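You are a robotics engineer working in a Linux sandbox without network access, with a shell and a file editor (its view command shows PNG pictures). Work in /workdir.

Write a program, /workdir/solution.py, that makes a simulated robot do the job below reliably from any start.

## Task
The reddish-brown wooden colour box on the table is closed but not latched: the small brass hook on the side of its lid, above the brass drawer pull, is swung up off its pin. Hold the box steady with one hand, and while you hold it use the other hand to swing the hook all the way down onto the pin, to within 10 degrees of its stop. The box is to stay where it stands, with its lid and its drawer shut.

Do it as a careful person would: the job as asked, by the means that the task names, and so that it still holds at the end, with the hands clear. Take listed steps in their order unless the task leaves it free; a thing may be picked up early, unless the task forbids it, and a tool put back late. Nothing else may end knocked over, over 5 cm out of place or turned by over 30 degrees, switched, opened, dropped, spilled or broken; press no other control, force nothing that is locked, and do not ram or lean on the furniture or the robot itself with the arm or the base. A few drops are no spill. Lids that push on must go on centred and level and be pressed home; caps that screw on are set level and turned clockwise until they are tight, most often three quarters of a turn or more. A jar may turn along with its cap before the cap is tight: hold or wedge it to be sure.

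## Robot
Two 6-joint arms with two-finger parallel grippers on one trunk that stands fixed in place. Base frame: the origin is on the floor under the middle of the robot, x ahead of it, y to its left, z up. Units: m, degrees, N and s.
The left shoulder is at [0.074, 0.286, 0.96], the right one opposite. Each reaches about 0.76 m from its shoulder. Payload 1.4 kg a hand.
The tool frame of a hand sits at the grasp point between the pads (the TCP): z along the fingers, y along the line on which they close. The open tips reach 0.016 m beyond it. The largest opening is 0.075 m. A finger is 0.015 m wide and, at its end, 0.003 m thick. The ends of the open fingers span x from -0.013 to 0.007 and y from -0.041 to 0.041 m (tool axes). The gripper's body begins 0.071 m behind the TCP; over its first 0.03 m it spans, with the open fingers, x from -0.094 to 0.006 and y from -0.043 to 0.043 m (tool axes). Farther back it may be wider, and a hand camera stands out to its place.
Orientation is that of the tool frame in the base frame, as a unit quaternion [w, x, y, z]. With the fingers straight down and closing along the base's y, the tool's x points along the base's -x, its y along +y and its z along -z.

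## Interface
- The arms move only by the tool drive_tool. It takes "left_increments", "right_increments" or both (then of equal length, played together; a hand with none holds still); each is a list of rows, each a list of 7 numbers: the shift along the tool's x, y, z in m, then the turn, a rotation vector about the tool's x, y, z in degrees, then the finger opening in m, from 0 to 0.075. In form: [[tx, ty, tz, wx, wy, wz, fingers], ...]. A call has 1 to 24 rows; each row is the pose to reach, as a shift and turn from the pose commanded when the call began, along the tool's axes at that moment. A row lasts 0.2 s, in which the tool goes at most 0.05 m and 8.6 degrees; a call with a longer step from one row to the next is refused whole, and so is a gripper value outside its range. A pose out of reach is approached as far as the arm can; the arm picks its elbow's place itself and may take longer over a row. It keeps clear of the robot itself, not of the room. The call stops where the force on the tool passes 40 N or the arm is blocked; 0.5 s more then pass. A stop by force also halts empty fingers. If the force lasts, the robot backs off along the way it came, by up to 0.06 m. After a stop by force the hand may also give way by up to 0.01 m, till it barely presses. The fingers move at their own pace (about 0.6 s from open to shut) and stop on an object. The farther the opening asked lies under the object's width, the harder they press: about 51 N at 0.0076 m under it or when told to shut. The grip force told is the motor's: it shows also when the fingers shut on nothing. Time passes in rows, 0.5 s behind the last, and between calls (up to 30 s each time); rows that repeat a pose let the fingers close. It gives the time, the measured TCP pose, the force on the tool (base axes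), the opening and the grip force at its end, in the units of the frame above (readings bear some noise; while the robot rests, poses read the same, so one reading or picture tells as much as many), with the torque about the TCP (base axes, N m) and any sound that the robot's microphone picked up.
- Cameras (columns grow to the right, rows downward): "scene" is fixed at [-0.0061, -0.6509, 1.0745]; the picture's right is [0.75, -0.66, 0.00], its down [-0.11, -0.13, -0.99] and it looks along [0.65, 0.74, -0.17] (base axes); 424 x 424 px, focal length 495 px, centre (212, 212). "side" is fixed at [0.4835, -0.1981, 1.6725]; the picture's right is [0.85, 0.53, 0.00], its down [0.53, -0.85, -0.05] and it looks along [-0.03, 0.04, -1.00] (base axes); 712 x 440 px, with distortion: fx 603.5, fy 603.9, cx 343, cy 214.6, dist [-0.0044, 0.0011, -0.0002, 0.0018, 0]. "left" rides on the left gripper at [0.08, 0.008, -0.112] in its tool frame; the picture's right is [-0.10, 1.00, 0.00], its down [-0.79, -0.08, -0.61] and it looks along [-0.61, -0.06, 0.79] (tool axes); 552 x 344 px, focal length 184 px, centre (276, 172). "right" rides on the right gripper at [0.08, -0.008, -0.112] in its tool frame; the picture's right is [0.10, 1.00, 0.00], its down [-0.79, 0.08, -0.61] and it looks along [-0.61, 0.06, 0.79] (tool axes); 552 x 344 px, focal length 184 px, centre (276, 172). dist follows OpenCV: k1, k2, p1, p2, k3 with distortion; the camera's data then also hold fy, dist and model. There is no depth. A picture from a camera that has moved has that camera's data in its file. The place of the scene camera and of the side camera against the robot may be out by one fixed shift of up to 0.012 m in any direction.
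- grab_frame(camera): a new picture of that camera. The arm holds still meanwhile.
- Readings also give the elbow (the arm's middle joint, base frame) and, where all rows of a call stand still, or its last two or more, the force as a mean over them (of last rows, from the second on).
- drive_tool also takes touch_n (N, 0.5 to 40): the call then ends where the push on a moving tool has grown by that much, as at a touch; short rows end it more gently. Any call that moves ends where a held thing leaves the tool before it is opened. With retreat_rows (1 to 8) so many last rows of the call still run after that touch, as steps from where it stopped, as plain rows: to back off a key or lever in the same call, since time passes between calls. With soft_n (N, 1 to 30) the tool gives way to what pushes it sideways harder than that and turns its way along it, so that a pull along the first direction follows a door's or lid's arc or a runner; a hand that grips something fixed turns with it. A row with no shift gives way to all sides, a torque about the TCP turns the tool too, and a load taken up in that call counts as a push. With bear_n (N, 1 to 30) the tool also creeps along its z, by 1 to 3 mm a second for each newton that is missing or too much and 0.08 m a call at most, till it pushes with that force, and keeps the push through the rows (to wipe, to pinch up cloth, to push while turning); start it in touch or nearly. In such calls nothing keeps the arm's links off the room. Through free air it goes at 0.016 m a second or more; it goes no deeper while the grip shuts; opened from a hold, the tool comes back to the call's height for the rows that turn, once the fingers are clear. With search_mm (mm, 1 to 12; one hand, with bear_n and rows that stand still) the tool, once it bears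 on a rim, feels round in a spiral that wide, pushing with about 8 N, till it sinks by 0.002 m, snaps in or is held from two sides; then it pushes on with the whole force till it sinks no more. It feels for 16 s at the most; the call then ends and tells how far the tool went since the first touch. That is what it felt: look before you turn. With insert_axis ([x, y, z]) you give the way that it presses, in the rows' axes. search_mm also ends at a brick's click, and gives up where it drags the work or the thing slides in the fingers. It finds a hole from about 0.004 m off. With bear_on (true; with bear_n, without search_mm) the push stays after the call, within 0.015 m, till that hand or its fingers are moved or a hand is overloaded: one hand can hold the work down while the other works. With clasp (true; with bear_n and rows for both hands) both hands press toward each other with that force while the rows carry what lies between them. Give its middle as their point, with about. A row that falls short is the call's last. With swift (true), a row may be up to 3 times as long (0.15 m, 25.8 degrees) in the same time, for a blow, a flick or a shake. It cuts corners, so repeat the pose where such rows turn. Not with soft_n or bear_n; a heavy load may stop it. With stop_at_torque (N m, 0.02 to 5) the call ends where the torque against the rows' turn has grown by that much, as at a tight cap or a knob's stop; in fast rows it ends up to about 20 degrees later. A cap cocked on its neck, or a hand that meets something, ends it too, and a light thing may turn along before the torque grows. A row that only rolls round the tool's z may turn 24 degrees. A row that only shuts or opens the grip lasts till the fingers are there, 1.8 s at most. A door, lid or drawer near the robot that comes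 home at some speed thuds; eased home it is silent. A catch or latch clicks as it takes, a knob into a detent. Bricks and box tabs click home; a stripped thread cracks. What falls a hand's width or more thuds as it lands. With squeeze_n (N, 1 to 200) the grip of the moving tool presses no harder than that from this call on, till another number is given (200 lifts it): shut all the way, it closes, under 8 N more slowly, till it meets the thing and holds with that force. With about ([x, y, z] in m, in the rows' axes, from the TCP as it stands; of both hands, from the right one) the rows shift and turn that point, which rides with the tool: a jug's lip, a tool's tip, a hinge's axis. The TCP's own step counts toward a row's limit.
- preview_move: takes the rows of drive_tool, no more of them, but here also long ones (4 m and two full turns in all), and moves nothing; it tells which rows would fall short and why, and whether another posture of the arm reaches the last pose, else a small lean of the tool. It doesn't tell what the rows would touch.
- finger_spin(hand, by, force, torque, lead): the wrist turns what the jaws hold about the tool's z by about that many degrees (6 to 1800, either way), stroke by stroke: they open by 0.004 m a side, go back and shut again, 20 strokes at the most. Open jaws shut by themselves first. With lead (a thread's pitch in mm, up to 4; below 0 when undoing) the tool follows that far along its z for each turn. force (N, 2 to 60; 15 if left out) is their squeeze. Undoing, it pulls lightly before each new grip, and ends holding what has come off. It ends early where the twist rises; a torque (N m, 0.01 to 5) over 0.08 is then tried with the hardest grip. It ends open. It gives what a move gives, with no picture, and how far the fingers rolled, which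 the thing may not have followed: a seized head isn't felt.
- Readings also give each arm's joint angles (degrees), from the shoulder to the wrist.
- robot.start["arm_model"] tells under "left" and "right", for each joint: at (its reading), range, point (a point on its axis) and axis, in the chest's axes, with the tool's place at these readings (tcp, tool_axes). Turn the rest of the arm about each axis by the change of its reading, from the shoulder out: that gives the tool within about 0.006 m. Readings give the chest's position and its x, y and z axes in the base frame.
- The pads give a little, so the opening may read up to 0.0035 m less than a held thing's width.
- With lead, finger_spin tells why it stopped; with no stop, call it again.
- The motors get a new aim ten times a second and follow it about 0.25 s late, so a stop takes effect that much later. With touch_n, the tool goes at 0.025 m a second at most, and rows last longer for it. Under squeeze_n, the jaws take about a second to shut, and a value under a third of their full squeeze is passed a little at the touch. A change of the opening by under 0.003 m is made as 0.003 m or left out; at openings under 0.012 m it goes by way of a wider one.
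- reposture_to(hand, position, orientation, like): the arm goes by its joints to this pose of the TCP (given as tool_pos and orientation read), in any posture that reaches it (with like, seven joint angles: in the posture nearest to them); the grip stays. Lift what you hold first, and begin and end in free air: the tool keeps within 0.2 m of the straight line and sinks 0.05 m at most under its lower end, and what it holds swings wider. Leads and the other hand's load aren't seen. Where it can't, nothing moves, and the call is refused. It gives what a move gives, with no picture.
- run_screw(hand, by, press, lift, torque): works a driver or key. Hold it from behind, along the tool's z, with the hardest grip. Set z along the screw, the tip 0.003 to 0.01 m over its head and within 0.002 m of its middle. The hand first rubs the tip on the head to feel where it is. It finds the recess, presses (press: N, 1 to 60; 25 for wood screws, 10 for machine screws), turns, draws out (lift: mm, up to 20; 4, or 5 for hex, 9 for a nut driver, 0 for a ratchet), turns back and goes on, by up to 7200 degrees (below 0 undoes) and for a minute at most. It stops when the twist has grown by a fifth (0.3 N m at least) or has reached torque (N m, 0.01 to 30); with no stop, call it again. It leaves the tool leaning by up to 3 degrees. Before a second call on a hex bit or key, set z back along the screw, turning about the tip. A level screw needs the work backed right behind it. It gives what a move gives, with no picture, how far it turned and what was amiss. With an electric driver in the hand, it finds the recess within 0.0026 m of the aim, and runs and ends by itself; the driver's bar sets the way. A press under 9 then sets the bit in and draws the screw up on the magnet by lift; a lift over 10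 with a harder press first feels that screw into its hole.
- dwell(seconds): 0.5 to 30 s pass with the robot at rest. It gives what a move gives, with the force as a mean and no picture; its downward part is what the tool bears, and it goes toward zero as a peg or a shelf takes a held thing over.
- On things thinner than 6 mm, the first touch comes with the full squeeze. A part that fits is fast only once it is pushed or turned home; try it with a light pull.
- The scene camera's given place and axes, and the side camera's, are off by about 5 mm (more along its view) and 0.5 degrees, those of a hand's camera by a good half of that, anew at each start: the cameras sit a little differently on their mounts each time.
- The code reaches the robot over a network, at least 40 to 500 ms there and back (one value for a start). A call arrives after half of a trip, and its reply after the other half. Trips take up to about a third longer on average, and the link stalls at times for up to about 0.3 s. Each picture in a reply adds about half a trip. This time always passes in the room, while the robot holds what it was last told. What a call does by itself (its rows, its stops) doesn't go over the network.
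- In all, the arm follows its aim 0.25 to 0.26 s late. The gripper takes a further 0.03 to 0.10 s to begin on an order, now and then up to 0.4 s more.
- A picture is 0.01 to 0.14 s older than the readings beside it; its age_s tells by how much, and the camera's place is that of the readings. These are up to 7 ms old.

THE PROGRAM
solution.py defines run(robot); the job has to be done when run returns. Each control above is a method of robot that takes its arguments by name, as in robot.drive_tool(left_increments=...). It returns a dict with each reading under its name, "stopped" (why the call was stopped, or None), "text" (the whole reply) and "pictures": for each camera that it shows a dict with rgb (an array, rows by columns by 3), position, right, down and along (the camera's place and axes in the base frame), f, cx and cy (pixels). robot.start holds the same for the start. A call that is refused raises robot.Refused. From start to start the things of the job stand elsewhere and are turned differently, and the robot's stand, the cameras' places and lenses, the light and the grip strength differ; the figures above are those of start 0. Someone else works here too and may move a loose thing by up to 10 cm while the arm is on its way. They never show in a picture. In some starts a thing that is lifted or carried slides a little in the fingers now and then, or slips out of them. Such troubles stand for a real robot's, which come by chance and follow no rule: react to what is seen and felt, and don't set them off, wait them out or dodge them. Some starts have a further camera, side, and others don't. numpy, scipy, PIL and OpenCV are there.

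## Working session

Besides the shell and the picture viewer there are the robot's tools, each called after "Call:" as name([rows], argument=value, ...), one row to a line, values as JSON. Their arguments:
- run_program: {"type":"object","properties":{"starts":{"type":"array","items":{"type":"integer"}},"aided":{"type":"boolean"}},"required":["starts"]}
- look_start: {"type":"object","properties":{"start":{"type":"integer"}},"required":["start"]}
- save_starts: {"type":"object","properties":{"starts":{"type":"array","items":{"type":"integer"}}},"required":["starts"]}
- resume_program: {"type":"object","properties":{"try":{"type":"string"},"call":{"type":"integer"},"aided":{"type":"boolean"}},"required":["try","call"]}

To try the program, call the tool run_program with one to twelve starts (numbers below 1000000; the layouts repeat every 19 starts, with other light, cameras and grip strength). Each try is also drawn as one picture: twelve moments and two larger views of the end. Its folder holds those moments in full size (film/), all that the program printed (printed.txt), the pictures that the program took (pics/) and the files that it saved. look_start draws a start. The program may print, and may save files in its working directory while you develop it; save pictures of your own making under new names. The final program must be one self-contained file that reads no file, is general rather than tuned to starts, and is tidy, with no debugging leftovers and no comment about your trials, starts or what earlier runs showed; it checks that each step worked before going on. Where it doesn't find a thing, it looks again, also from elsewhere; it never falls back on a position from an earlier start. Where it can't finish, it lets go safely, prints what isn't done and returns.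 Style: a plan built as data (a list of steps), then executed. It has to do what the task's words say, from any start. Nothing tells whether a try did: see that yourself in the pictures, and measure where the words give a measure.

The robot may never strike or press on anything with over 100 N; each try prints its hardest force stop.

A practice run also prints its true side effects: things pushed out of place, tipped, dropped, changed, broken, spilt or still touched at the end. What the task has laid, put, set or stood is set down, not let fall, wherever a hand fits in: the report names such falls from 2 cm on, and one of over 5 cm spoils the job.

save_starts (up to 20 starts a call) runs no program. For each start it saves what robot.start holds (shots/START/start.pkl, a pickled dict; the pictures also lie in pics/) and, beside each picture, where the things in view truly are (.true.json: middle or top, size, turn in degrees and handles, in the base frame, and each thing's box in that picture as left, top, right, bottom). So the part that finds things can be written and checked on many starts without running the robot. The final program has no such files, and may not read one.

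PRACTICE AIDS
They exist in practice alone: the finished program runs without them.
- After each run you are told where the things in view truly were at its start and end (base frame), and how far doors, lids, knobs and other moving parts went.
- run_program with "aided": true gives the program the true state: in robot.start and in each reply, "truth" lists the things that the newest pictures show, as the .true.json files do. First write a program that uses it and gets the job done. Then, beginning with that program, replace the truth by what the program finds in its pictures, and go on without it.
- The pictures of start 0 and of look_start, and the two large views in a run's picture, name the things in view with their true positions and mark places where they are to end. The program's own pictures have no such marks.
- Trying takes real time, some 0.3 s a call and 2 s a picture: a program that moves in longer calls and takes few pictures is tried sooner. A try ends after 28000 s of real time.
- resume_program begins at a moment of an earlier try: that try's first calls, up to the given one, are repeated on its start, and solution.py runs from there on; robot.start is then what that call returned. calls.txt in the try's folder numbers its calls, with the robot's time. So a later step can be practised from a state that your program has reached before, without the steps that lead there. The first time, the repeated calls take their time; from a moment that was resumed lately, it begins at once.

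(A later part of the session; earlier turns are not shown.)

Call:
run_program(starts=[133,134,135,136,137,138,139,140,141])

```text
start 133: the program ran to its end; ended at 170 s after 87 calls; force stops 0; side effects: none; picture: runs/033_start133/film.png
truly, at the start (base frame, m): mahogany colour box middle [0.572, -0.14, 0.789], turned -52.0 degrees; brass hook middle [0.51, -0.183, 0.825], turned to 80.0 degrees (shut 0.0, open 80.0); brass drawer pull middle [0.51, -0.188, 0.779], turned to 0.1 degrees (shut 0.0, open 85.0); colour box lid middle [0.574, -0.138, 0.832], turned to -0.0 degrees (shut 0.0, open 100.0); colour box drawer middle [0.56, -0.149, 0.771], slid to 0.0 (shut 0.0, open 0.11)
truly, at the end (base frame, m): mahogany colour box middle [0.572, -0.139, 0.789], turned -52.0 degrees; brass hook middle [0.518, -0.192, 0.812], turned to -0.0 degrees (shut 0.0, open 80.0); brass drawer pull middle [0.51, -0.188, 0.779], turned to 1.2 degrees (shut 0.0, open 85.0); colour box lid middle [0.574, -0.138, 0.832], turned to -0.0 degrees (shut 0.0, open 100.0); colour box drawer middle [0.56, -0.149, 0.771], slid to 0.0 (shut 0.0, open 0.11)
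truly, parts that move: brass hook turns from 0 (shut) to 80 (open) degrees: 80 at the start, -0 to 80 on the way, -0 at the end; brass drawer pull turns from 0 (shut) to 85 (open) degrees: 0.1 at the start, 0.1 to 1.2 on the way, 1.2 at the end; colour box lid turns from 0 (shut) to 100 (open) degrees: -0 at the start, -0 to -0 on the way, -0 at the end; colour box drawer slides from 0 (shut) to 110 (open) mm: 0 at the start, 0 to 0 on the way, 0 at the end; supply drawer slides from 0 (shut) to 320 (open) mm: 0 at the start, 0 to 0 on the way, 0 at the end; right ribbon tab turns from 0 (shut) to 50 (open) degrees: -1 at the start, -1 to -1 on the way, -1 at the end; left ribbon tab turns from 0 (shut) to 50 (open) degrees: -0 at the start, -0 to -0 on the way, -0 at the end
Done: the hook is seen 1 degrees from its stop.

start 134: the program ran to its end; ended at 172 s after 89 calls; force stops 0; side effects: none; picture: runs/033_start134/film.png
truly, at the start (base frame, m): mahogany colour box middle [0.713, -0.068, 0.789], turned -47.0 degrees; brass hook middle [0.655, -0.116, 0.825], turned to 80.0 degrees (shut 0.0, open 80.0); brass drawer pull middle [0.655, -0.122, 0.779], turned to 0.1 degrees (shut 0.0, open 85.0)
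truly, at the end (base frame, m): mahogany colour box middle [0.714, -0.068, 0.789], turned -47.0 degrees; brass hook middle [0.664, -0.125, 0.812], turned to -0.0 degrees (shut 0.0, open 80.0); brass drawer pull middle [0.656, -0.122, 0.779], turned to 1.1 degrees (shut 0.0, open 85.0)
truly, parts that move: brass hook turns from 0 (shut) to 80 (open) degrees: 80 at the start, 0 to 80 on the way, -0 at the end; brass drawer pull turns from 0 (shut) to 85 (open) degrees: 0.1 at the start, 0.1 to 1.1 on the way, 1.1 at the end; colour box lid turns from 0 (shut) to 100 (open) degrees: -0 at the start, -0 to -0 on the way, -0 at the end; colour box drawer slides from 0 (shut) to 110 (open) mm: 0 at the start, 0 to 0 on the way, 0 at the end; supply drawer slides from 0 (shut) to 320 (open) mm: 0 at the start, 0 to 0 on the way, 0 at the end; right ribbon tab turns from 0 (shut) to 50 (open) degrees: -1 at the start, -1 to -1 on the way, -1 at the end; left ribbon tab turns from 0 (shut) to 50 (open) degrees: -0 at the start, -0 to -0 on the way, -0 at the end
Done: the hook is seen 1 degrees from its stop.

start 135: the program ran to its end; ended at 171 s after 91 calls; force stops 0; side effects: none; picture: runs/033_start135/film.png
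truly, at the start (base frame, m): mahogany colour box middle [0.613, 0.079, 0.789], turned -45.0 degrees; brass hook middle [0.557, 0.03, 0.825], turned to 80.0 degrees (shut 0.0, open 80.0); colour box lid middle [0.615, 0.081, 0.832], turned to -0.0 degrees (shut 0.0, open 100.0); brass drawer pull middle [0.557, 0.024, 0.779], turned to 0.1 degrees (shut 0.0, open 85.0); colour box drawer middle [0.602, 0.068, 0.771], slid to 0.0 (shut 0.0, open 0.11)
truly, at the end (base frame, m): mahogany colour box middle [0.613, 0.08, 0.789], turned -45.0 degrees; brass hook middle [0.565, 0.021, 0.812], turned to 0.0 degrees (shut 0.0, open 80.0); colour box lid middle [0.614, 0.081, 0.832], turned to -0.0 degrees (shut 0.0, open 100.0); brass drawer pull middle [0.557, 0.024, 0.779], turned to 1.3 degrees (shut 0.0, open 85.0); colour box drawer middle [0.601, 0.068, 0.771], slid to 0.0 (shut 0.0, open 0.11)
truly, parts that move: brass hook turns from 0 (shut) to 80 (open) degrees: 80 at the start, -0 to 80 on the way, 0 at the end; colour box lid turns from 0 (shut) to 100 (open) degrees: -0 at the start, -0 to -0 on the way, -0 at the end; brass drawer pull turns from 0 (shut) to 85 (open) degrees: 0.1 at the start, 0.1 to 1.3 on the way, 1.3 at the end; colour box drawer slides from 0 (shut) to 110 (open) mm: 0 at the start, 0 to 0 on the way, 0 at the end; right ribbon tab turns from 0 (shut) to 50 (open) degrees: -1 at the start, -1 to -1 on the way, -1 at the end
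Done: the hook is seen 2 degrees from its stop.

start 136: the program ran to its end; ended at 200 s after 101 calls; force stops 0; side effects: none; picture: runs/033_start136/film.png
truly, at the start (base frame, m): mahogany colour box middle [0.653, 0.054, 0.789], turned 29.0 degrees; brass hook middle [0.686, -0.014, 0.825], turned to 80.0 degrees (shut 0.0, open 80.0); colour box lid middle [0.652, 0.056, 0.832], turned to -0.0 degrees (shut 0.0, open 100.0); colour box drawer middle [0.661, 0.04, 0.771], slid to 0.0 (shut 0.0, open 0.11); brass drawer pull middle [0.692, -0.015, 0.779], turned to 0.1 degrees (shut 0.0, open 85.0)
truly, at the end (base frame, m): mahogany colour box middle [0.653, 0.054, 0.789], turned 30.0 degrees; brass hook middle [0.697, -0.007, 0.812], turned to -0.0 degrees (shut 0.0, open 80.0); colour box lid middle [0.652, 0.056, 0.832], turned to -0.0 degrees (shut 0.0, open 100.0); colour box drawer middle [0.661, 0.04, 0.771], slid to 0.0 (shut 0.0, open 0.11); brass drawer pull middle [0.692, -0.015, 0.779], turned to 1.3 degrees (shut 0.0, open 85.0)
truly, parts that move: brass hook turns from 0 (shut) to 80 (open) degrees: 80 at the start, 0 to 80 on the way, -0 at the end; colour box lid turns from 0 (shut) to 100 (open) degrees: -0 at the start, -0 to -0 on the way, -0 at the end; colour box drawer slides from 0 (shut) to 110 (open) mm: 0 at the start, 0 to 0 on the way, 0 at the end; brass drawer pull turns from 0 (shut) to 85 (open) degrees: 0.1 at the start, 0.1 to 1.3 on the way, 1.3 at the end; pen drawer slides from 0 (shut) to 320 (open) mm: 0 at the start, 0 to 0 on the way, 0 at the end; right ribbon tab turns from 0 (shut) to 50 (open) degrees: -1 at the start, -1 to -1 on the way, -1 at the end
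Done: the hook is seen 0 degrees from its stop.

start 137: the program ran to its end; ended at 220 s after 93 calls; force stops 0; side effects: none; picture: runs/033_start137/film.png
truly, at the start (base frame, m): mahogany colour box middle [0.644, -0.122, 0.789], turned -22.0 degrees; brass hook middle [0.611, -0.19, 0.825], turned to 80.0 degrees (shut 0.0, open 80.0); brass drawer pull middle [0.614, -0.195, 0.779], turned to 0.1 degrees (shut 0.0, open 85.0); colour box lid middle [0.645, -0.12, 0.832], turned to -0.0 degrees (shut 0.0, open 100.0); colour box drawer middle [0.638, -0.137, 0.771], slid to 0.0 (shut 0.0, open 0.11)
truly, at the end (base frame, m): mahogany colour box middle [0.644, -0.122, 0.789], turned -22.0 degrees; brass hook middle [0.623, -0.195, 0.812], turned to -0.0 degrees (shut 0.0, open 80.0); brass drawer pull middle [0.614, -0.195, 0.779], turned to 1.4 degrees (shut 0.0, open 85.0); colour box lid middle [0.645, -0.12, 0.832], turned to -0.0 degrees (shut 0.0, open 100.0); colour box drawer middle [0.638, -0.137, 0.771], slid to 0.0 (shut 0.0, open 0.11)
truly, parts that move: brass hook turns from 0 (shut) to 80 (open) degrees: 80 at the start, -0 to 80 on the way, -0 at the end; brass drawer pull turns from 0 (shut) to 85 (open) degrees: 0.1 at the start, 0.1 to 1.4 on the way, 1.4 at the end; colour box lid turns from 0 (shut) to 100 (open) degrees: -0 at the start, -0 to -0 on the way, -0 at the end; colour box drawer slides from 0 (shut) to 110 (open) mm: 0 at the start, 0 to 0 on the way, 0 at the end; left ribbon tab turns from 0 (shut) to 50 (open) degrees: -0 at the start, -0 to -0 on the way, -0 at the end; right ribbon tab turns from 0 (shut) to 50 (open) degrees: -1 at the start, -1 to -1 on the way, -1 at the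 end; supply drawer slides from 0 (shut) to 320 (open) mm: 0 at the start, 0 to 0 on the way, 0 at the end
Done: the hook is seen 1 degrees from its stop.

start 138: the program ran to its end; ended at 315 s after 141 calls; force stops 0; side effects: none; picture: runs/033_start138/film.png
truly, at the start (base frame, m): mahogany colour box middle [0.716, -0.059, 0.789], turned -95.0 degrees; brass hook middle [0.641, -0.048, 0.825], turned to 80.0 degrees (shut 0.0, open 80.0); brass drawer pull middle [0.637, -0.052, 0.779], turned to 0.1 degrees (shut 0.0, open 85.0); colour box lid middle [0.718, -0.059, 0.832], turned to -0.0 degrees (shut 0.0, open 100.0)
truly, at the end (base frame, m): mahogany colour box middle [0.716, -0.059, 0.789], turned -95.0 degrees; brass hook middle [0.641, -0.06, 0.812], turned to -0.0 degrees (shut 0.0, open 80.0); brass drawer pull middle [0.637, -0.052, 0.779], turned to 2.4 degrees (shut 0.0, open 85.0); colour box lid middle [0.719, -0.059, 0.832], turned to -0.0 degrees (shut 0.0, open 100.0)
truly, parts that move: brass hook turns from 0 (shut) to 80 (open) degrees: 80 at the start, -0 to 80 on the way, -0 at the end; brass drawer pull turns from 0 (shut) to 85 (open) degrees: 0.1 at the start, 0.1 to 2.4 on the way, 2.4 at the end; colour box lid turns from 0 (shut) to 100 (open) degrees: -0 at the start, -0 to -0 on the way, -0 at the end; colour box drawer slides from 0 (shut) to 110 (open) mm: 0 at the start, 0 to 0 on the way, 0 at the end; supply drawer slides from 0 (shut) to 320 (open) mm: 0 at the start, 0 to 0 on the way, 0 at the end; right ribbon tab turns from 0 (shut) to 50 (open) degrees: -1 at the start, -1 to -1 on the way, -1 at the end
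check the hook: the hook stands 7 degrees from its stop
Done: the hook is seen 0 degrees from its stop.

start 139: the program ran to its end; ended at 190 s after 87 calls; force stops 0; side effects: none; picture: runs/033_start139/film.png
truly, at the start (base frame, m): mahogany colour box middle [0.593, -0.165, 0.789], turned -59.0 degrees; brass hook middle [0.526, -0.2, 0.825], turned to 80.0 degrees (shut 0.0, open 80.0); brass drawer pull middle [0.525, -0.206, 0.779], turned to 0.1 degrees (shut 0.0, open 85.0); colour box lid middle [0.595, -0.164, 0.832], turned to -0.0 degrees (shut 0.0, open 100.0); colour box drawer middle [0.579, -0.174, 0.771], slid to 0.0 (shut 0.0, open 0.11)
truly, at the end (base frame, m): mahogany colour box middle [0.593, -0.165, 0.789], turned -59.0 degrees; brass hook middle [0.533, -0.211, 0.812], turned to -0.0 degrees (shut 0.0, open 80.0); brass drawer pull middle [0.525, -0.206, 0.779], turned to 1.3 degrees (shut 0.0, open 85.0); colour box lid middle [0.595, -0.164, 0.832], turned to -0.0 degrees (shut 0.0, open 100.0); colour box drawer middle [0.58, -0.174, 0.771], slid to 0.0 (shut 0.0, open 0.11)
truly, parts that move: brass hook turns from 0 (shut) to 80 (open) degrees: 80 at the start, -0 to 80 on the way, -0 at the end; brass drawer pull turns from 0 (shut) to 85 (open) degrees: 0.1 at the start, 0.1 to 1.3 on the way, 1.3 at the end; colour box lid turns from 0 (shut) to 100 (open) degrees: -0 at the start, -0 to -0 on the way, -0 at the end; colour box drawer slides from 0 (shut) to 110 (open) mm: 0 at the start, 0 to 0 on the way, 0 at the end; supply drawer slides from 0 (shut) to 320 (open) mm: 0 at the start, 0 to 0 on the way, 0 at the end; right ribbon tab turns from 0 (shut) to 50 (open) degrees: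 -1 at the start, -1 to -1 on the way, -1 at the end
Done: the hook is seen 2 degrees from its stop.

start 140: the program ran to its end; ended at 200 s after 97 calls; force stops 0; side effects: none; picture: runs/033_start140/film.png
truly, at the start (base frame, m): mahogany colour box middle [0.646, -0.045, 0.789], turned 56.0 degrees; brass hook middle [0.705, -0.092, 0.825], turned to 80.0 degrees (shut 0.0, open 80.0); colour box lid middle [0.644, -0.044, 0.832], turned to -0.0 degrees (shut 0.0, open 100.0); colour box drawer middle [0.659, -0.054, 0.771], slid to 0.0 (shut 0.0, open 0.11); brass drawer pull middle [0.711, -0.09, 0.779], turned to 0.1 degrees (shut 0.0, open 85.0)
truly, at the end (base frame, m): mahogany colour box middle [0.646, -0.045, 0.789], turned 56.0 degrees; brass hook middle [0.712, -0.081, 0.812], turned to -0.0 degrees (shut 0.0, open 80.0); colour box lid middle [0.644, -0.044, 0.832], turned to -0.0 degrees (shut 0.0, open 100.0); colour box drawer middle [0.659, -0.054, 0.771], slid to 0.0 (shut 0.0, open 0.11); brass drawer pull middle [0.711, -0.09, 0.779], turned to 1.5 degrees (shut 0.0, open 85.0)
truly, parts that move: brass hook turns from 0 (shut) to 80 (open) degrees: 80 at the start, 0 to 80 on the way, -0 at the end; colour box lid turns from 0 (shut) to 100 (open) degrees: -0 at the start, -0 to -0 on the way, -0 at the end; colour box drawer slides from 0 (shut) to 110 (open) mm: 0 at the start, 0 to 0 on the way, 0 at the end; brass drawer pull turns from 0 (shut) to 85 (open) degrees: 0.1 at the start, 0.1 to 1.5 on the way, 1.5 at the end; supply drawer slides from 0 (shut) to 320 (open) mm: 0 at the start, 0 to 0 on the way, 0 at the end; left ribbon tab turns from 0 (shut) to 50 (open) degrees: -0 at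 the start, -0 to -0 on the way, -0 at the end; right ribbon tab turns from 0 (shut) to 50 (open) degrees: -1 at the start, -1 to -1 on the way, -1 at the end
Done: the hook is seen 0 degrees from its stop.

start 141: the program ran to its end; ended at 190 s after 97 calls; force stops 0; side effects: none; picture: runs/033_start141/film.png
truly, at the start (base frame, m): mahogany colour box middle [0.675, -0.114, 0.789], turned -89.0 degrees; brass hook middle [0.599, -0.111, 0.825], turned to 80.0 degrees (shut 0.0, open 80.0); brass drawer pull middle [0.596, -0.115, 0.779], turned to 0.1 degrees (shut 0.0, open 85.0); colour box lid middle [0.677, -0.114, 0.832], turned to -0.0 degrees (shut 0.0, open 100.0); colour box drawer middle [0.659, -0.114, 0.771], slid to 0.0 (shut 0.0, open 0.11)
truly, at the end (base frame, m): mahogany colour box middle [0.675, -0.114, 0.789], turned -89.0 degrees; brass hook middle [0.6, -0.123, 0.812], turned to -0.0 degrees (shut 0.0, open 80.0); brass drawer pull middle [0.596, -0.115, 0.779], turned to 1.3 degrees (shut 0.0, open 85.0); colour box lid middle [0.677, -0.114, 0.832], turned to -0.0 degrees (shut 0.0, open 100.0); colour box drawer middle [0.659, -0.114, 0.771], slid to 0.0 (shut 0.0, open 0.11)
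truly, parts that move: brass hook turns from 0 (shut) to 80 (open) degrees: 80 at the start, -0 to 80 on the way, -0 at the end; brass drawer pull turns from 0 (shut) to 85 (open) degrees: 0.1 at the start, 0.1 to 1.3 on the way, 1.3 at the end; colour box lid turns from 0 (shut) to 100 (open) degrees: -0 at the start, -0 to -0 on the way, -0 at the end; colour box drawer slides from 0 (shut) to 110 (open) mm: 0 at the start, 0 to 0 on the way, 0 at the end; right ribbon tab turns from 0 (shut) to 50 (open) degrees: -1 at the start, -1 to -1 on the way, -1 at the end; left ribbon tab turns from 0 (shut) to 50 (open) degrees: -0 at the start, -0 to -0 on the way, -0 at the end; supply drawer slides from 0 (shut) to 320 (open) mm: 0 at the start, 0 to 0 on the way, 0 at the end
Done: the hook is seen 1 degrees from its stop.
```

Call:
run_program(starts=[142,143,144,145,146,147,148,149,150,151])

```text
start 142: the program ran to its end; ended at 182 s after 87 calls; force stops 0; side effects: none; picture: runs/034_start142/film.png
truly, at the start (base frame, m): mahogany colour box middle [0.629, -0.081, 0.789], turned -100.0 degrees; brass hook middle [0.555, -0.063, 0.825], turned to 80.0 degrees (shut 0.0, open 80.0); brass drawer pull middle [0.551, -0.067, 0.779], turned to 0.1 degrees (shut 0.0, open 85.0); colour box lid middle [0.631, -0.081, 0.832], turned to -0.0 degrees (shut 0.0, open 100.0); colour box drawer middle [0.613, -0.078, 0.771], slid to 0.0 (shut 0.0, open 0.11)
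truly, at the end (base frame, m): mahogany colour box middle [0.629, -0.081, 0.789], turned -100.0 degrees; brass hook middle [0.553, -0.076, 0.812], turned to 0.0 degrees (shut 0.0, open 80.0); brass drawer pull middle [0.551, -0.067, 0.779], turned to 1.2 degrees (shut 0.0, open 85.0); colour box lid middle [0.631, -0.081, 0.832], turned to -0.0 degrees (shut 0.0, open 100.0); colour box drawer middle [0.613, -0.078, 0.771], slid to 0.0 (shut 0.0, open 0.11)
truly, parts that move: brass hook turns from 0 (shut) to 80 (open) degrees: 80 at the start, -0 to 80 on the way, 0 at the end; brass drawer pull turns from 0 (shut) to 85 (open) degrees: 0.1 at the start, 0.1 to 1.2 on the way, 1.2 at the end; colour box lid turns from 0 (shut) to 100 (open) degrees: -0 at the start, -0 to -0 on the way, -0 at the end; colour box drawer slides from 0 (shut) to 110 (open) mm: 0 at the start, 0 to 0 on the way, 0 at the end; supply drawer slides from 0 (shut) to 320 (open) mm: 0 at the start, 0 to 0 on the way, 0 at the end; right ribbon tab turns from 0 (shut) to 50 (open) degrees: -1 at the start, -1 to -1 on the way, -1 at the end
Done: the hook is seen 1 degrees from its stop.

start 143: the program ran to its end; ended at 203 s after 89 calls; force stops 0; side effects: none; picture: runs/034_start143/film.png
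truly, at the start (base frame, m): mahogany colour box middle [0.61, 0.097, 0.789], turned -4.0 degrees; brass hook middle [0.601, 0.022, 0.825], turned to 80.0 degrees (shut 0.0, open 80.0); colour box lid middle [0.61, 0.099, 0.832], turned to -0.0 degrees (shut 0.0, open 100.0); colour box drawer middle [0.609, 0.081, 0.771], slid to 0.0 (shut 0.0, open 0.11); brass drawer pull middle [0.605, 0.018, 0.779], turned to 0.1 degrees (shut 0.0, open 85.0)
truly, at the end (base frame, m): mahogany colour box middle [0.609, 0.097, 0.789], turned -4.0 degrees; brass hook middle [0.613, 0.021, 0.812], turned to -0.0 degrees (shut 0.0, open 80.0); colour box lid middle [0.609, 0.099, 0.832], turned to -0.0 degrees (shut 0.0, open 100.0); colour box drawer middle [0.608, 0.081, 0.771], slid to 0.0 (shut 0.0, open 0.11); brass drawer pull middle [0.604, 0.018, 0.779], turned to 1.3 degrees (shut 0.0, open 85.0)
truly, parts that move: brass hook turns from 0 (shut) to 80 (open) degrees: 80 at the start, 0 to 80 on the way, -0 at the end; colour box lid turns from 0 (shut) to 100 (open) degrees: -0 at the start, -0 to -0 on the way, -0 at the end; colour box drawer slides from 0 (shut) to 110 (open) mm: 0 at the start, 0 to 0 on the way, 0 at the end; brass drawer pull turns from 0 (shut) to 85 (open) degrees: 0.1 at the start, 0.1 to 1.3 on the way, 1.3 at the end; pen drawer slides from 0 (shut) to 320 (open) mm: 0 at the start, 0 to 0 on the way, 0 at the end; right ribbon tab turns from 0 (shut) to 50 (open) degrees: -1 at the start, -1 to -1 on the way, -1 at the end
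Done: the hook is seen 1 degrees from its stop.

start 144: the program ran to its end; ended at 514 s after 245 calls; force stops 0; side effects: none; picture: runs/034_start144/film.png
truly, at the start (base frame, m): mahogany colour box middle [0.54, -0.087, 0.789], turned 80.0 degrees; brass hook middle [0.613, -0.104, 0.825], turned to 80.0 degrees (shut 0.0, open 80.0); colour box lid middle [0.538, -0.086, 0.832], turned to -0.0 degrees (shut 0.0, open 100.0); colour box drawer middle [0.556, -0.089, 0.771], slid to 0.0 (shut 0.0, open 0.11); brass drawer pull middle [0.618, -0.101, 0.779], turned to 0.1 degrees (shut 0.0, open 85.0)
truly, at the end (base frame, m): mahogany colour box middle [0.54, -0.086, 0.789], turned 80.0 degrees; brass hook middle [0.615, -0.091, 0.812], turned to -0.0 degrees (shut 0.0, open 80.0); colour box lid middle [0.537, -0.085, 0.832], turned to -0.0 degrees (shut 0.0, open 100.0); colour box drawer middle [0.555, -0.088, 0.771], slid to 0.0 (shut 0.0, open 0.11); brass drawer pull middle [0.618, -0.1, 0.779], turned to 3.9 degrees (shut 0.0, open 85.0)
truly, parts that move: brass hook turns from 0 (shut) to 80 (open) degrees: 80 at the start, -0 to 80 on the way, -0 at the end; colour box lid turns from 0 (shut) to 100 (open) degrees: -0 at the start, -0 to -0 on the way, -0 at the end; colour box drawer slides from 0 (shut) to 110 (open) mm: 0 at the start, 0 to 0 on the way, 0 at the end; brass drawer pull turns from 0 (shut) to 85 (open) degrees: 0.1 at the start, 0.1 to 3.9 on the way, 3.9 at the end; supply drawer slides from 0 (shut) to 320 (open) mm: 0 at the start, 0 to 0 on the way, 0 at the end; left ribbon tab turns from 0 (shut) to 50 (open) degrees: -0 at the start, -0 to -0 on the way, -0 at the end; right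 ribbon tab turns from 0 (shut) to 50 (open) degrees: -1 at the start, -1 to -1 on the way, -1 at the end
check the hook: the hook stands 8 degrees from its stop
check the hook: the hook stands 9 degrees from its stop
check the hook: the hook stands 6 degrees from its stop
Done: the hook is seen 2 degrees from its stop.

start 145: the program ran to its end; ended at 209 s after 103 calls; force stops 0; side effects: none; picture: runs/034_start145/film.png
truly, at the start (base frame, m): mahogany colour box middle [0.624, -0.024, 0.789], turned 9.0 degrees; brass hook middle [0.632, -0.099, 0.825], turned to 80.0 degrees (shut 0.0, open 80.0); colour box lid middle [0.624, -0.022, 0.832], turned to -0.0 degrees (shut 0.0, open 100.0); colour box drawer middle [0.627, -0.04, 0.771], slid to 0.0 (shut 0.0, open 0.11); brass drawer pull middle [0.637, -0.103, 0.779], turned to 0.1 degrees (shut 0.0, open 85.0)
truly, at the end (base frame, m): mahogany colour box middle [0.624, -0.024, 0.789], turned 9.0 degrees; brass hook middle [0.644, -0.097, 0.812], turned to -0.0 degrees (shut 0.0, open 80.0); colour box lid middle [0.624, -0.022, 0.832], turned to -0.0 degrees (shut 0.0, open 100.0); colour box drawer middle [0.627, -0.04, 0.771], slid to 0.0 (shut 0.0, open 0.11); brass drawer pull middle [0.636, -0.102, 0.779], turned to 1.4 degrees (shut 0.0, open 85.0)
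truly, parts that move: brass hook turns from 0 (shut) to 80 (open) degrees: 80 at the start, -0 to 80 on the way, -0 at the end; colour box lid turns from 0 (shut) to 100 (open) degrees: -0 at the start, -0 to -0 on the way, -0 at the end; colour box drawer slides from 0 (shut) to 110 (open) mm: 0 at the start, 0 to 0 on the way, 0 at the end; brass drawer pull turns from 0 (shut) to 85 (open) degrees: 0.1 at the start, 0.1 to 1.4 on the way, 1.4 at the end; left ribbon tab turns from 0 (shut) to 50 (open) degrees: -0 at the start, -0 to -0 on the way, -0 at the end; supply drawer slides from 0 (shut) to 320 (open) mm: 0 at the start, 0 to 0 on the way, 0 at the end; right ribbon tab turns from 0 (shut) to 50 (open) degrees: -1 at the start, -1 to -1 on the way, -1 at the end
Done: the hook is seen 2 degrees from its stop.

start 146: the program ran to its end; ended at 207 s after 91 calls; force stops 0; side effects: none; picture: runs/034_start146/film.png
truly, at the start (base frame, m): mahogany colour box middle [0.589, -0.067, 0.789], turned -35.0 degrees; brass hook middle [0.542, -0.126, 0.825], turned to 80.0 degrees (shut 0.0, open 80.0); brass drawer pull middle [0.543, -0.132, 0.779], turned to 0.1 degrees (shut 0.0, open 85.0); colour box lid middle [0.59, -0.065, 0.832], turned to -0.0 degrees (shut 0.0, open 100.0); colour box drawer middle [0.58, -0.08, 0.771], slid to 0.0 (shut 0.0, open 0.11)
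truly, at the end (base frame, m): mahogany colour box middle [0.588, -0.066, 0.789], turned -35.0 degrees; brass hook middle [0.552, -0.133, 0.812], turned to -0.0 degrees (shut 0.0, open 80.0); brass drawer pull middle [0.543, -0.131, 0.779], turned to 1.4 degrees (shut 0.0, open 85.0); colour box lid middle [0.589, -0.065, 0.832], turned to -0.0 degrees (shut 0.0, open 100.0); colour box drawer middle [0.579, -0.08, 0.771], slid to 0.0 (shut 0.0, open 0.11)
truly, parts that move: brass hook turns from 0 (shut) to 80 (open) degrees: 80 at the start, -0 to 80 on the way, -0 at the end; brass drawer pull turns from 0 (shut) to 85 (open) degrees: 0.1 at the start, 0.1 to 1.4 on the way, 1.4 at the end; colour box lid turns from 0 (shut) to 100 (open) degrees: -0 at the start, -0 to -0 on the way, -0 at the end; colour box drawer slides from 0 (shut) to 110 (open) mm: 0 at the start, 0 to 0 on the way, 0 at the end; right ribbon tab turns from 0 (shut) to 50 (open) degrees: -1 at the start, -1 to -1 on the way, -1 at the end; supply drawer slides from 0 (shut) to 320 (open) mm: 0 at the start, 0 to 0 on the way, 0 at the end
Done: the hook is seen 2 degrees from its stop.

start 147: the program ran to its end; ended at 201 s after 96 calls; force stops 0; side effects: none; picture: runs/034_start147/film.png
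truly, at the start (base frame, m): mahogany colour box middle [0.57, 0.065, 0.789], turned 169.0 degrees; brass hook middle [0.589, 0.138, 0.825], turned to 80.0 degrees (shut 0.0, open 80.0); colour box lid middle [0.57, 0.063, 0.832], turned to -0.0 degrees (shut 0.0, open 100.0); brass drawer pull middle [0.585, 0.143, 0.779], turned to 0.1 degrees (shut 0.0, open 85.0); colour box drawer middle [0.573, 0.081, 0.771], slid to 0.0 (shut 0.0, open 0.11)
truly, at the end (base frame, m): mahogany colour box middle [0.57, 0.065, 0.789], turned 169.0 degrees; brass hook middle [0.576, 0.14, 0.812], turned to -0.0 degrees (shut 0.0, open 80.0); colour box lid middle [0.57, 0.063, 0.832], turned to -0.0 degrees (shut 0.0, open 100.0); brass drawer pull middle [0.585, 0.143, 0.779], turned to 1.3 degrees (shut 0.0, open 85.0); colour box drawer middle [0.573, 0.081, 0.771], slid to 0.0 (shut 0.0, open 0.11)
truly, parts that move: brass hook turns from 0 (shut) to 80 (open) degrees: 80 at the start, -0 to 80 on the way, -0 at the end; colour box lid turns from 0 (shut) to 100 (open) degrees: -0 at the start, -0 to -0 on the way, -0 at the end; brass drawer pull turns from 0 (shut) to 85 (open) degrees: 0.1 at the start, 0.1 to 1.3 on the way, 1.3 at the end; colour box drawer slides from 0 (shut) to 110 (open) mm: 0 at the start, 0 to 0 on the way, 0 at the end; pen drawer slides from 0 (shut) to 320 (open) mm: 0 at the start, 0 to 0 on the way, 0 at the end; left ribbon tab turns from 0 (shut) to 50 (open) degrees: -0 at the start, -0 to -0 on the way, -0 at the end
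Done: the hook is seen 2 degrees from its stop.

start 148: the program ran to its end; ended at 171 s after 87 calls; force stops 0; side effects: none; picture: runs/034_start148/film.png
truly, at the start (base frame, m): mahogany colour box middle [0.607, -0.07, 0.789], turned -67.0 degrees; brass hook middle [0.536, -0.095, 0.825], turned to 80.0 degrees (shut 0.0, open 80.0); brass drawer pull middle [0.534, -0.101, 0.779], turned to 0.1 degrees (shut 0.0, open 85.0); colour box lid middle [0.609, -0.069, 0.832], turned to -0.0 degrees (shut 0.0, open 100.0); colour box drawer middle [0.592, -0.076, 0.771], slid to 0.0 (shut 0.0, open 0.11)
truly, at the end (base frame, m): mahogany colour box middle [0.607, -0.07, 0.789], turned -67.0 degrees; brass hook middle [0.541, -0.107, 0.812], turned to -0.0 degrees (shut 0.0, open 80.0); brass drawer pull middle [0.534, -0.101, 0.779], turned to 1.2 degrees (shut 0.0, open 85.0); colour box lid middle [0.609, -0.069, 0.832], turned to -0.0 degrees (shut 0.0, open 100.0); colour box drawer middle [0.592, -0.076, 0.771], slid to 0.0 (shut 0.0, open 0.11)
truly, parts that move: brass hook turns from 0 (shut) to 80 (open) degrees: 80 at the start, -0 to 80 on the way, -0 at the end; brass drawer pull turns from 0 (shut) to 85 (open) degrees: 0.1 at the start, 0.1 to 1.2 on the way, 1.2 at the end; colour box lid turns from 0 (shut) to 100 (open) degrees: -0 at the start, -0 to -0 on the way, -0 at the end; colour box drawer slides from 0 (shut) to 110 (open) mm: 0 at the start, 0 to 0 on the way, 0 at the end; supply drawer slides from 0 (shut) to 320 (open) mm: 0 at the start, 0 to 0 on the way, 0 at the end
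Done: the hook is seen 3 degrees from its stop.

start 149: the program ran to its end; ended at 169 s after 87 calls; force stops 0; side effects: none; picture: runs/034_start149/film.png
truly, at the start (base frame, m): mahogany colour box middle [0.635, 0.079, 0.789], turned -113.0 degrees; brass hook middle [0.567, 0.112, 0.825], turned to 80.0 degrees (shut 0.0, open 80.0); brass drawer pull middle [0.562, 0.109, 0.779], turned to 0.1 degrees (shut 0.0, open 85.0); colour box lid middle [0.637, 0.078, 0.832], turned to -0.0 degrees (shut 0.0, open 100.0); colour box drawer middle [0.62, 0.085, 0.771], slid to 0.0 (shut 0.0, open 0.11)
truly, at the end (base frame, m): mahogany colour box middle [0.635, 0.079, 0.789], turned -113.0 degrees; brass hook middle [0.562, 0.1, 0.812], turned to -0.0 degrees (shut 0.0, open 80.0); brass drawer pull middle [0.562, 0.109, 0.779], turned to 1.1 degrees (shut 0.0, open 85.0); colour box lid middle [0.637, 0.078, 0.832], turned to -0.0 degrees (shut 0.0, open 100.0); colour box drawer middle [0.62, 0.085, 0.771], slid to 0.0 (shut 0.0, open 0.11)
truly, parts that move: brass hook turns from 0 (shut) to 80 (open) degrees: 80 at the start, -0 to 80 on the way, -0 at the end; brass drawer pull turns from 0 (shut) to 85 (open) degrees: 0.1 at the start, 0.1 to 1.1 on the way, 1.1 at the end; colour box lid turns from 0 (shut) to 100 (open) degrees: -0 at the start, -0 to -0 on the way, -0 at the end; colour box drawer slides from 0 (shut) to 110 (open) mm: 0 at the start, 0 to 0 on the way, 0 at the end; right ribbon tab turns from 0 (shut) to 50 (open) degrees: -1 at the start, -1 to -1 on the way, -1 at the end; left ribbon tab turns from 0 (shut) to 50 (open) degrees: -0 at the start, -0 to -0 on the way, -0 at the end
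Done: the hook is seen 1 degrees from its stop.

start 150: the program ran to its end; ended at 174 s after 85 calls; force stops 0; side effects: none; picture: runs/034_start150/film.png
truly, at the start (base frame, m): mahogany colour box middle [0.587, -0.222, 0.789], turned -52.0 degrees; brass hook middle [0.525, -0.265, 0.825], turned to 80.0 degrees (shut 0.0, open 80.0); brass drawer pull middle [0.524, -0.271, 0.779], turned to 0.1 degrees (shut 0.0, open 85.0); colour box lid middle [0.589, -0.221, 0.832], turned to -0.0 degrees (shut 0.0, open 100.0); colour box drawer middle [0.574, -0.232, 0.771], slid to 0.0 (shut 0.0, open 0.11)
truly, at the end (base frame, m): mahogany colour box middle [0.587, -0.223, 0.789], turned -52.0 degrees; brass drawer pull middle [0.524, -0.271, 0.779], turned to 1.2 degrees (shut 0.0, open 85.0); colour box lid middle [0.589, -0.221, 0.832], turned to -0.0 degrees (shut 0.0, open 100.0); colour box drawer middle [0.574, -0.232, 0.771], slid to 0.0 (shut 0.0, open 0.11)
truly, parts that move: brass hook turns from 0 (shut) to 80 (open) degrees: 80 at the start, -0 to 80 on the way, -0 at the end; brass drawer pull turns from 0 (shut) to 85 (open) degrees: 0.1 at the start, 0.1 to 1.2 on the way, 1.2 at the end; colour box lid turns from 0 (shut) to 100 (open) degrees: -0 at the start, -0 to -0 on the way, -0 at the end; colour box drawer slides from 0 (shut) to 110 (open) mm: 0 at the start, 0 to 0 on the way, 0 at the end; supply drawer slides from 0 (shut) to 320 (open) mm: 0 at the start, 0 to 0 on the way, 0 at the end; right ribbon tab turns from 0 (shut) to 50 (open) degrees: -1 at the start, -1 to -1 on the way, -1 at the end
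Done: the hook is seen 1 degrees from its stop.

start 151: the program ran to its end; ended at 174 s after 91 calls; force stops 0; side effects: none; picture: runs/034_start151/film.png
truly, at the start (base frame, m): mahogany colour box middle [0.63, -0.1, 0.789], turned -113.0 degrees; brass hook middle [0.562, -0.067, 0.825], turned to 80.0 degrees (shut 0.0, open 80.0); brass drawer pull middle [0.557, -0.069, 0.779], turned to 0.1 degrees (shut 0.0, open 85.0); colour box lid middle [0.632, -0.101, 0.832], turned to -0.0 degrees (shut 0.0, open 100.0); colour box drawer middle [0.615, -0.094, 0.771], slid to 0.0 (shut 0.0, open 0.11)
truly, at the end (base frame, m): mahogany colour box middle [0.629, -0.1, 0.789], turned -113.0 degrees; brass hook middle [0.557, -0.078, 0.812], turned to 1.3 degrees (shut 0.0, open 80.0); brass drawer pull middle [0.557, -0.069, 0.779], turned to 1.2 degrees (shut 0.0, open 85.0); colour box lid middle [0.632, -0.101, 0.832], turned to -0.0 degrees (shut 0.0, open 100.0); colour box drawer middle [0.615, -0.094, 0.771], slid to 0.0 (shut 0.0, open 0.11)
truly, parts that move: brass hook turns from 0 (shut) to 80 (open) degrees: 80 at the start, 1.1 to 80 on the way, 1.3 at the end; brass drawer pull turns from 0 (shut) to 85 (open) degrees: 0.1 at the start, 0.1 to 1.2 on the way, 1.2 at the end; colour box lid turns from 0 (shut) to 100 (open) degrees: -0 at the start, -0 to -0 on the way, -0 at the end; colour box drawer slides from 0 (shut) to 110 (open) mm: 0 at the start, 0 to 0 on the way, 0 at the end; supply drawer slides from 0 (shut) to 320 (open) mm: 0 at the start, 0 to 0 on the way, 0 at the end; right ribbon tab turns from 0 (shut) to 50 (open) degrees: -1 at the start, -1 to -1 on the way, -1 at the end
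Done: the hook is seen 3 degrees from its stop.
```

```bash
cd /workdir; md5sum solution.py old/final_b.py
```

```text
5b871b7836c1f2ea8aae005b43310d71  solution.py
5b871b7836c1f2ea8aae005b43310d71  old/final_b.py
```

View /workdir/runs/034_start148/film.png

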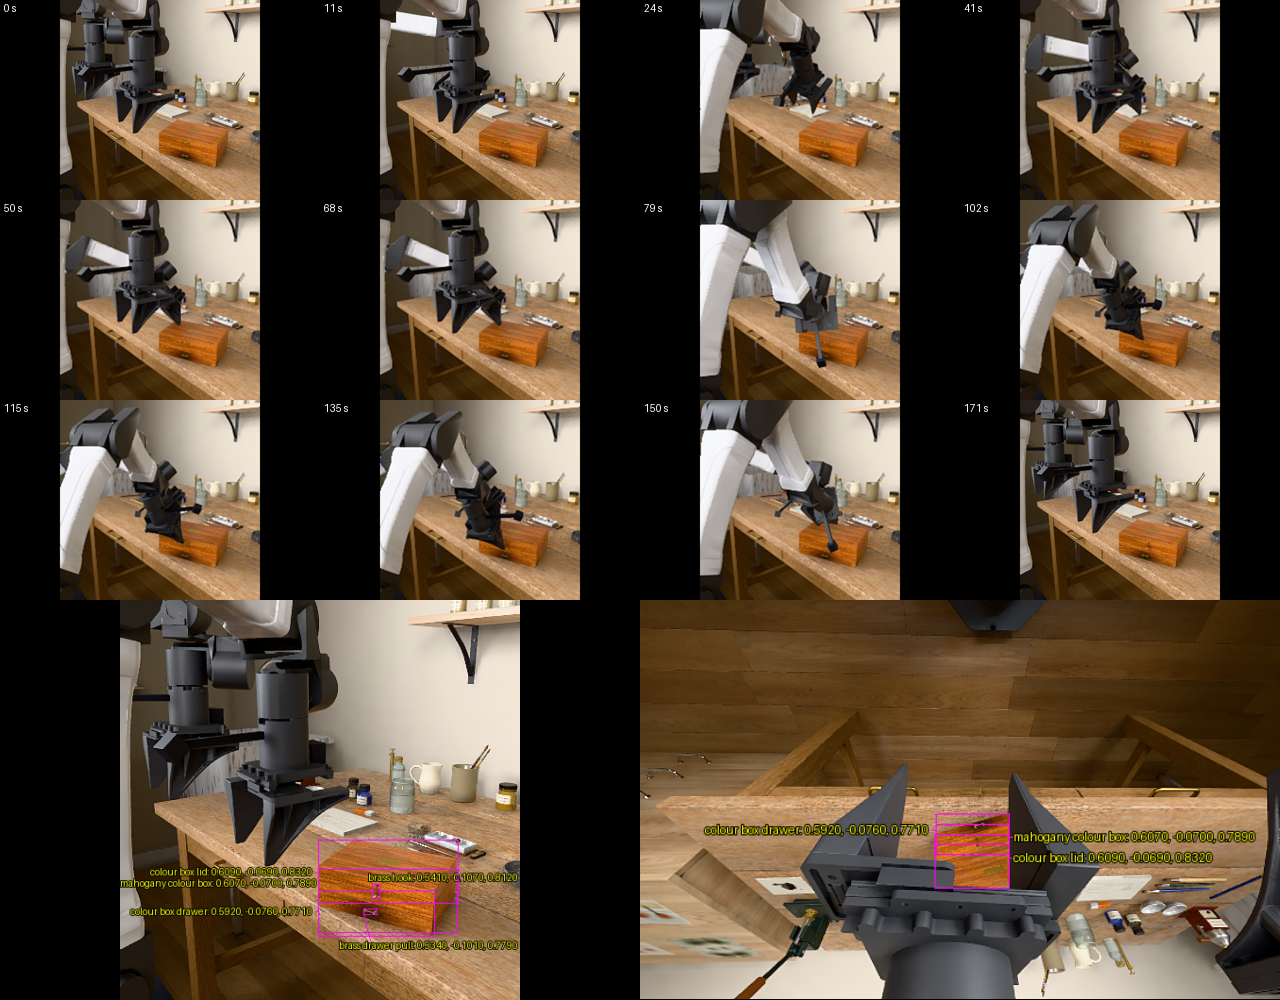

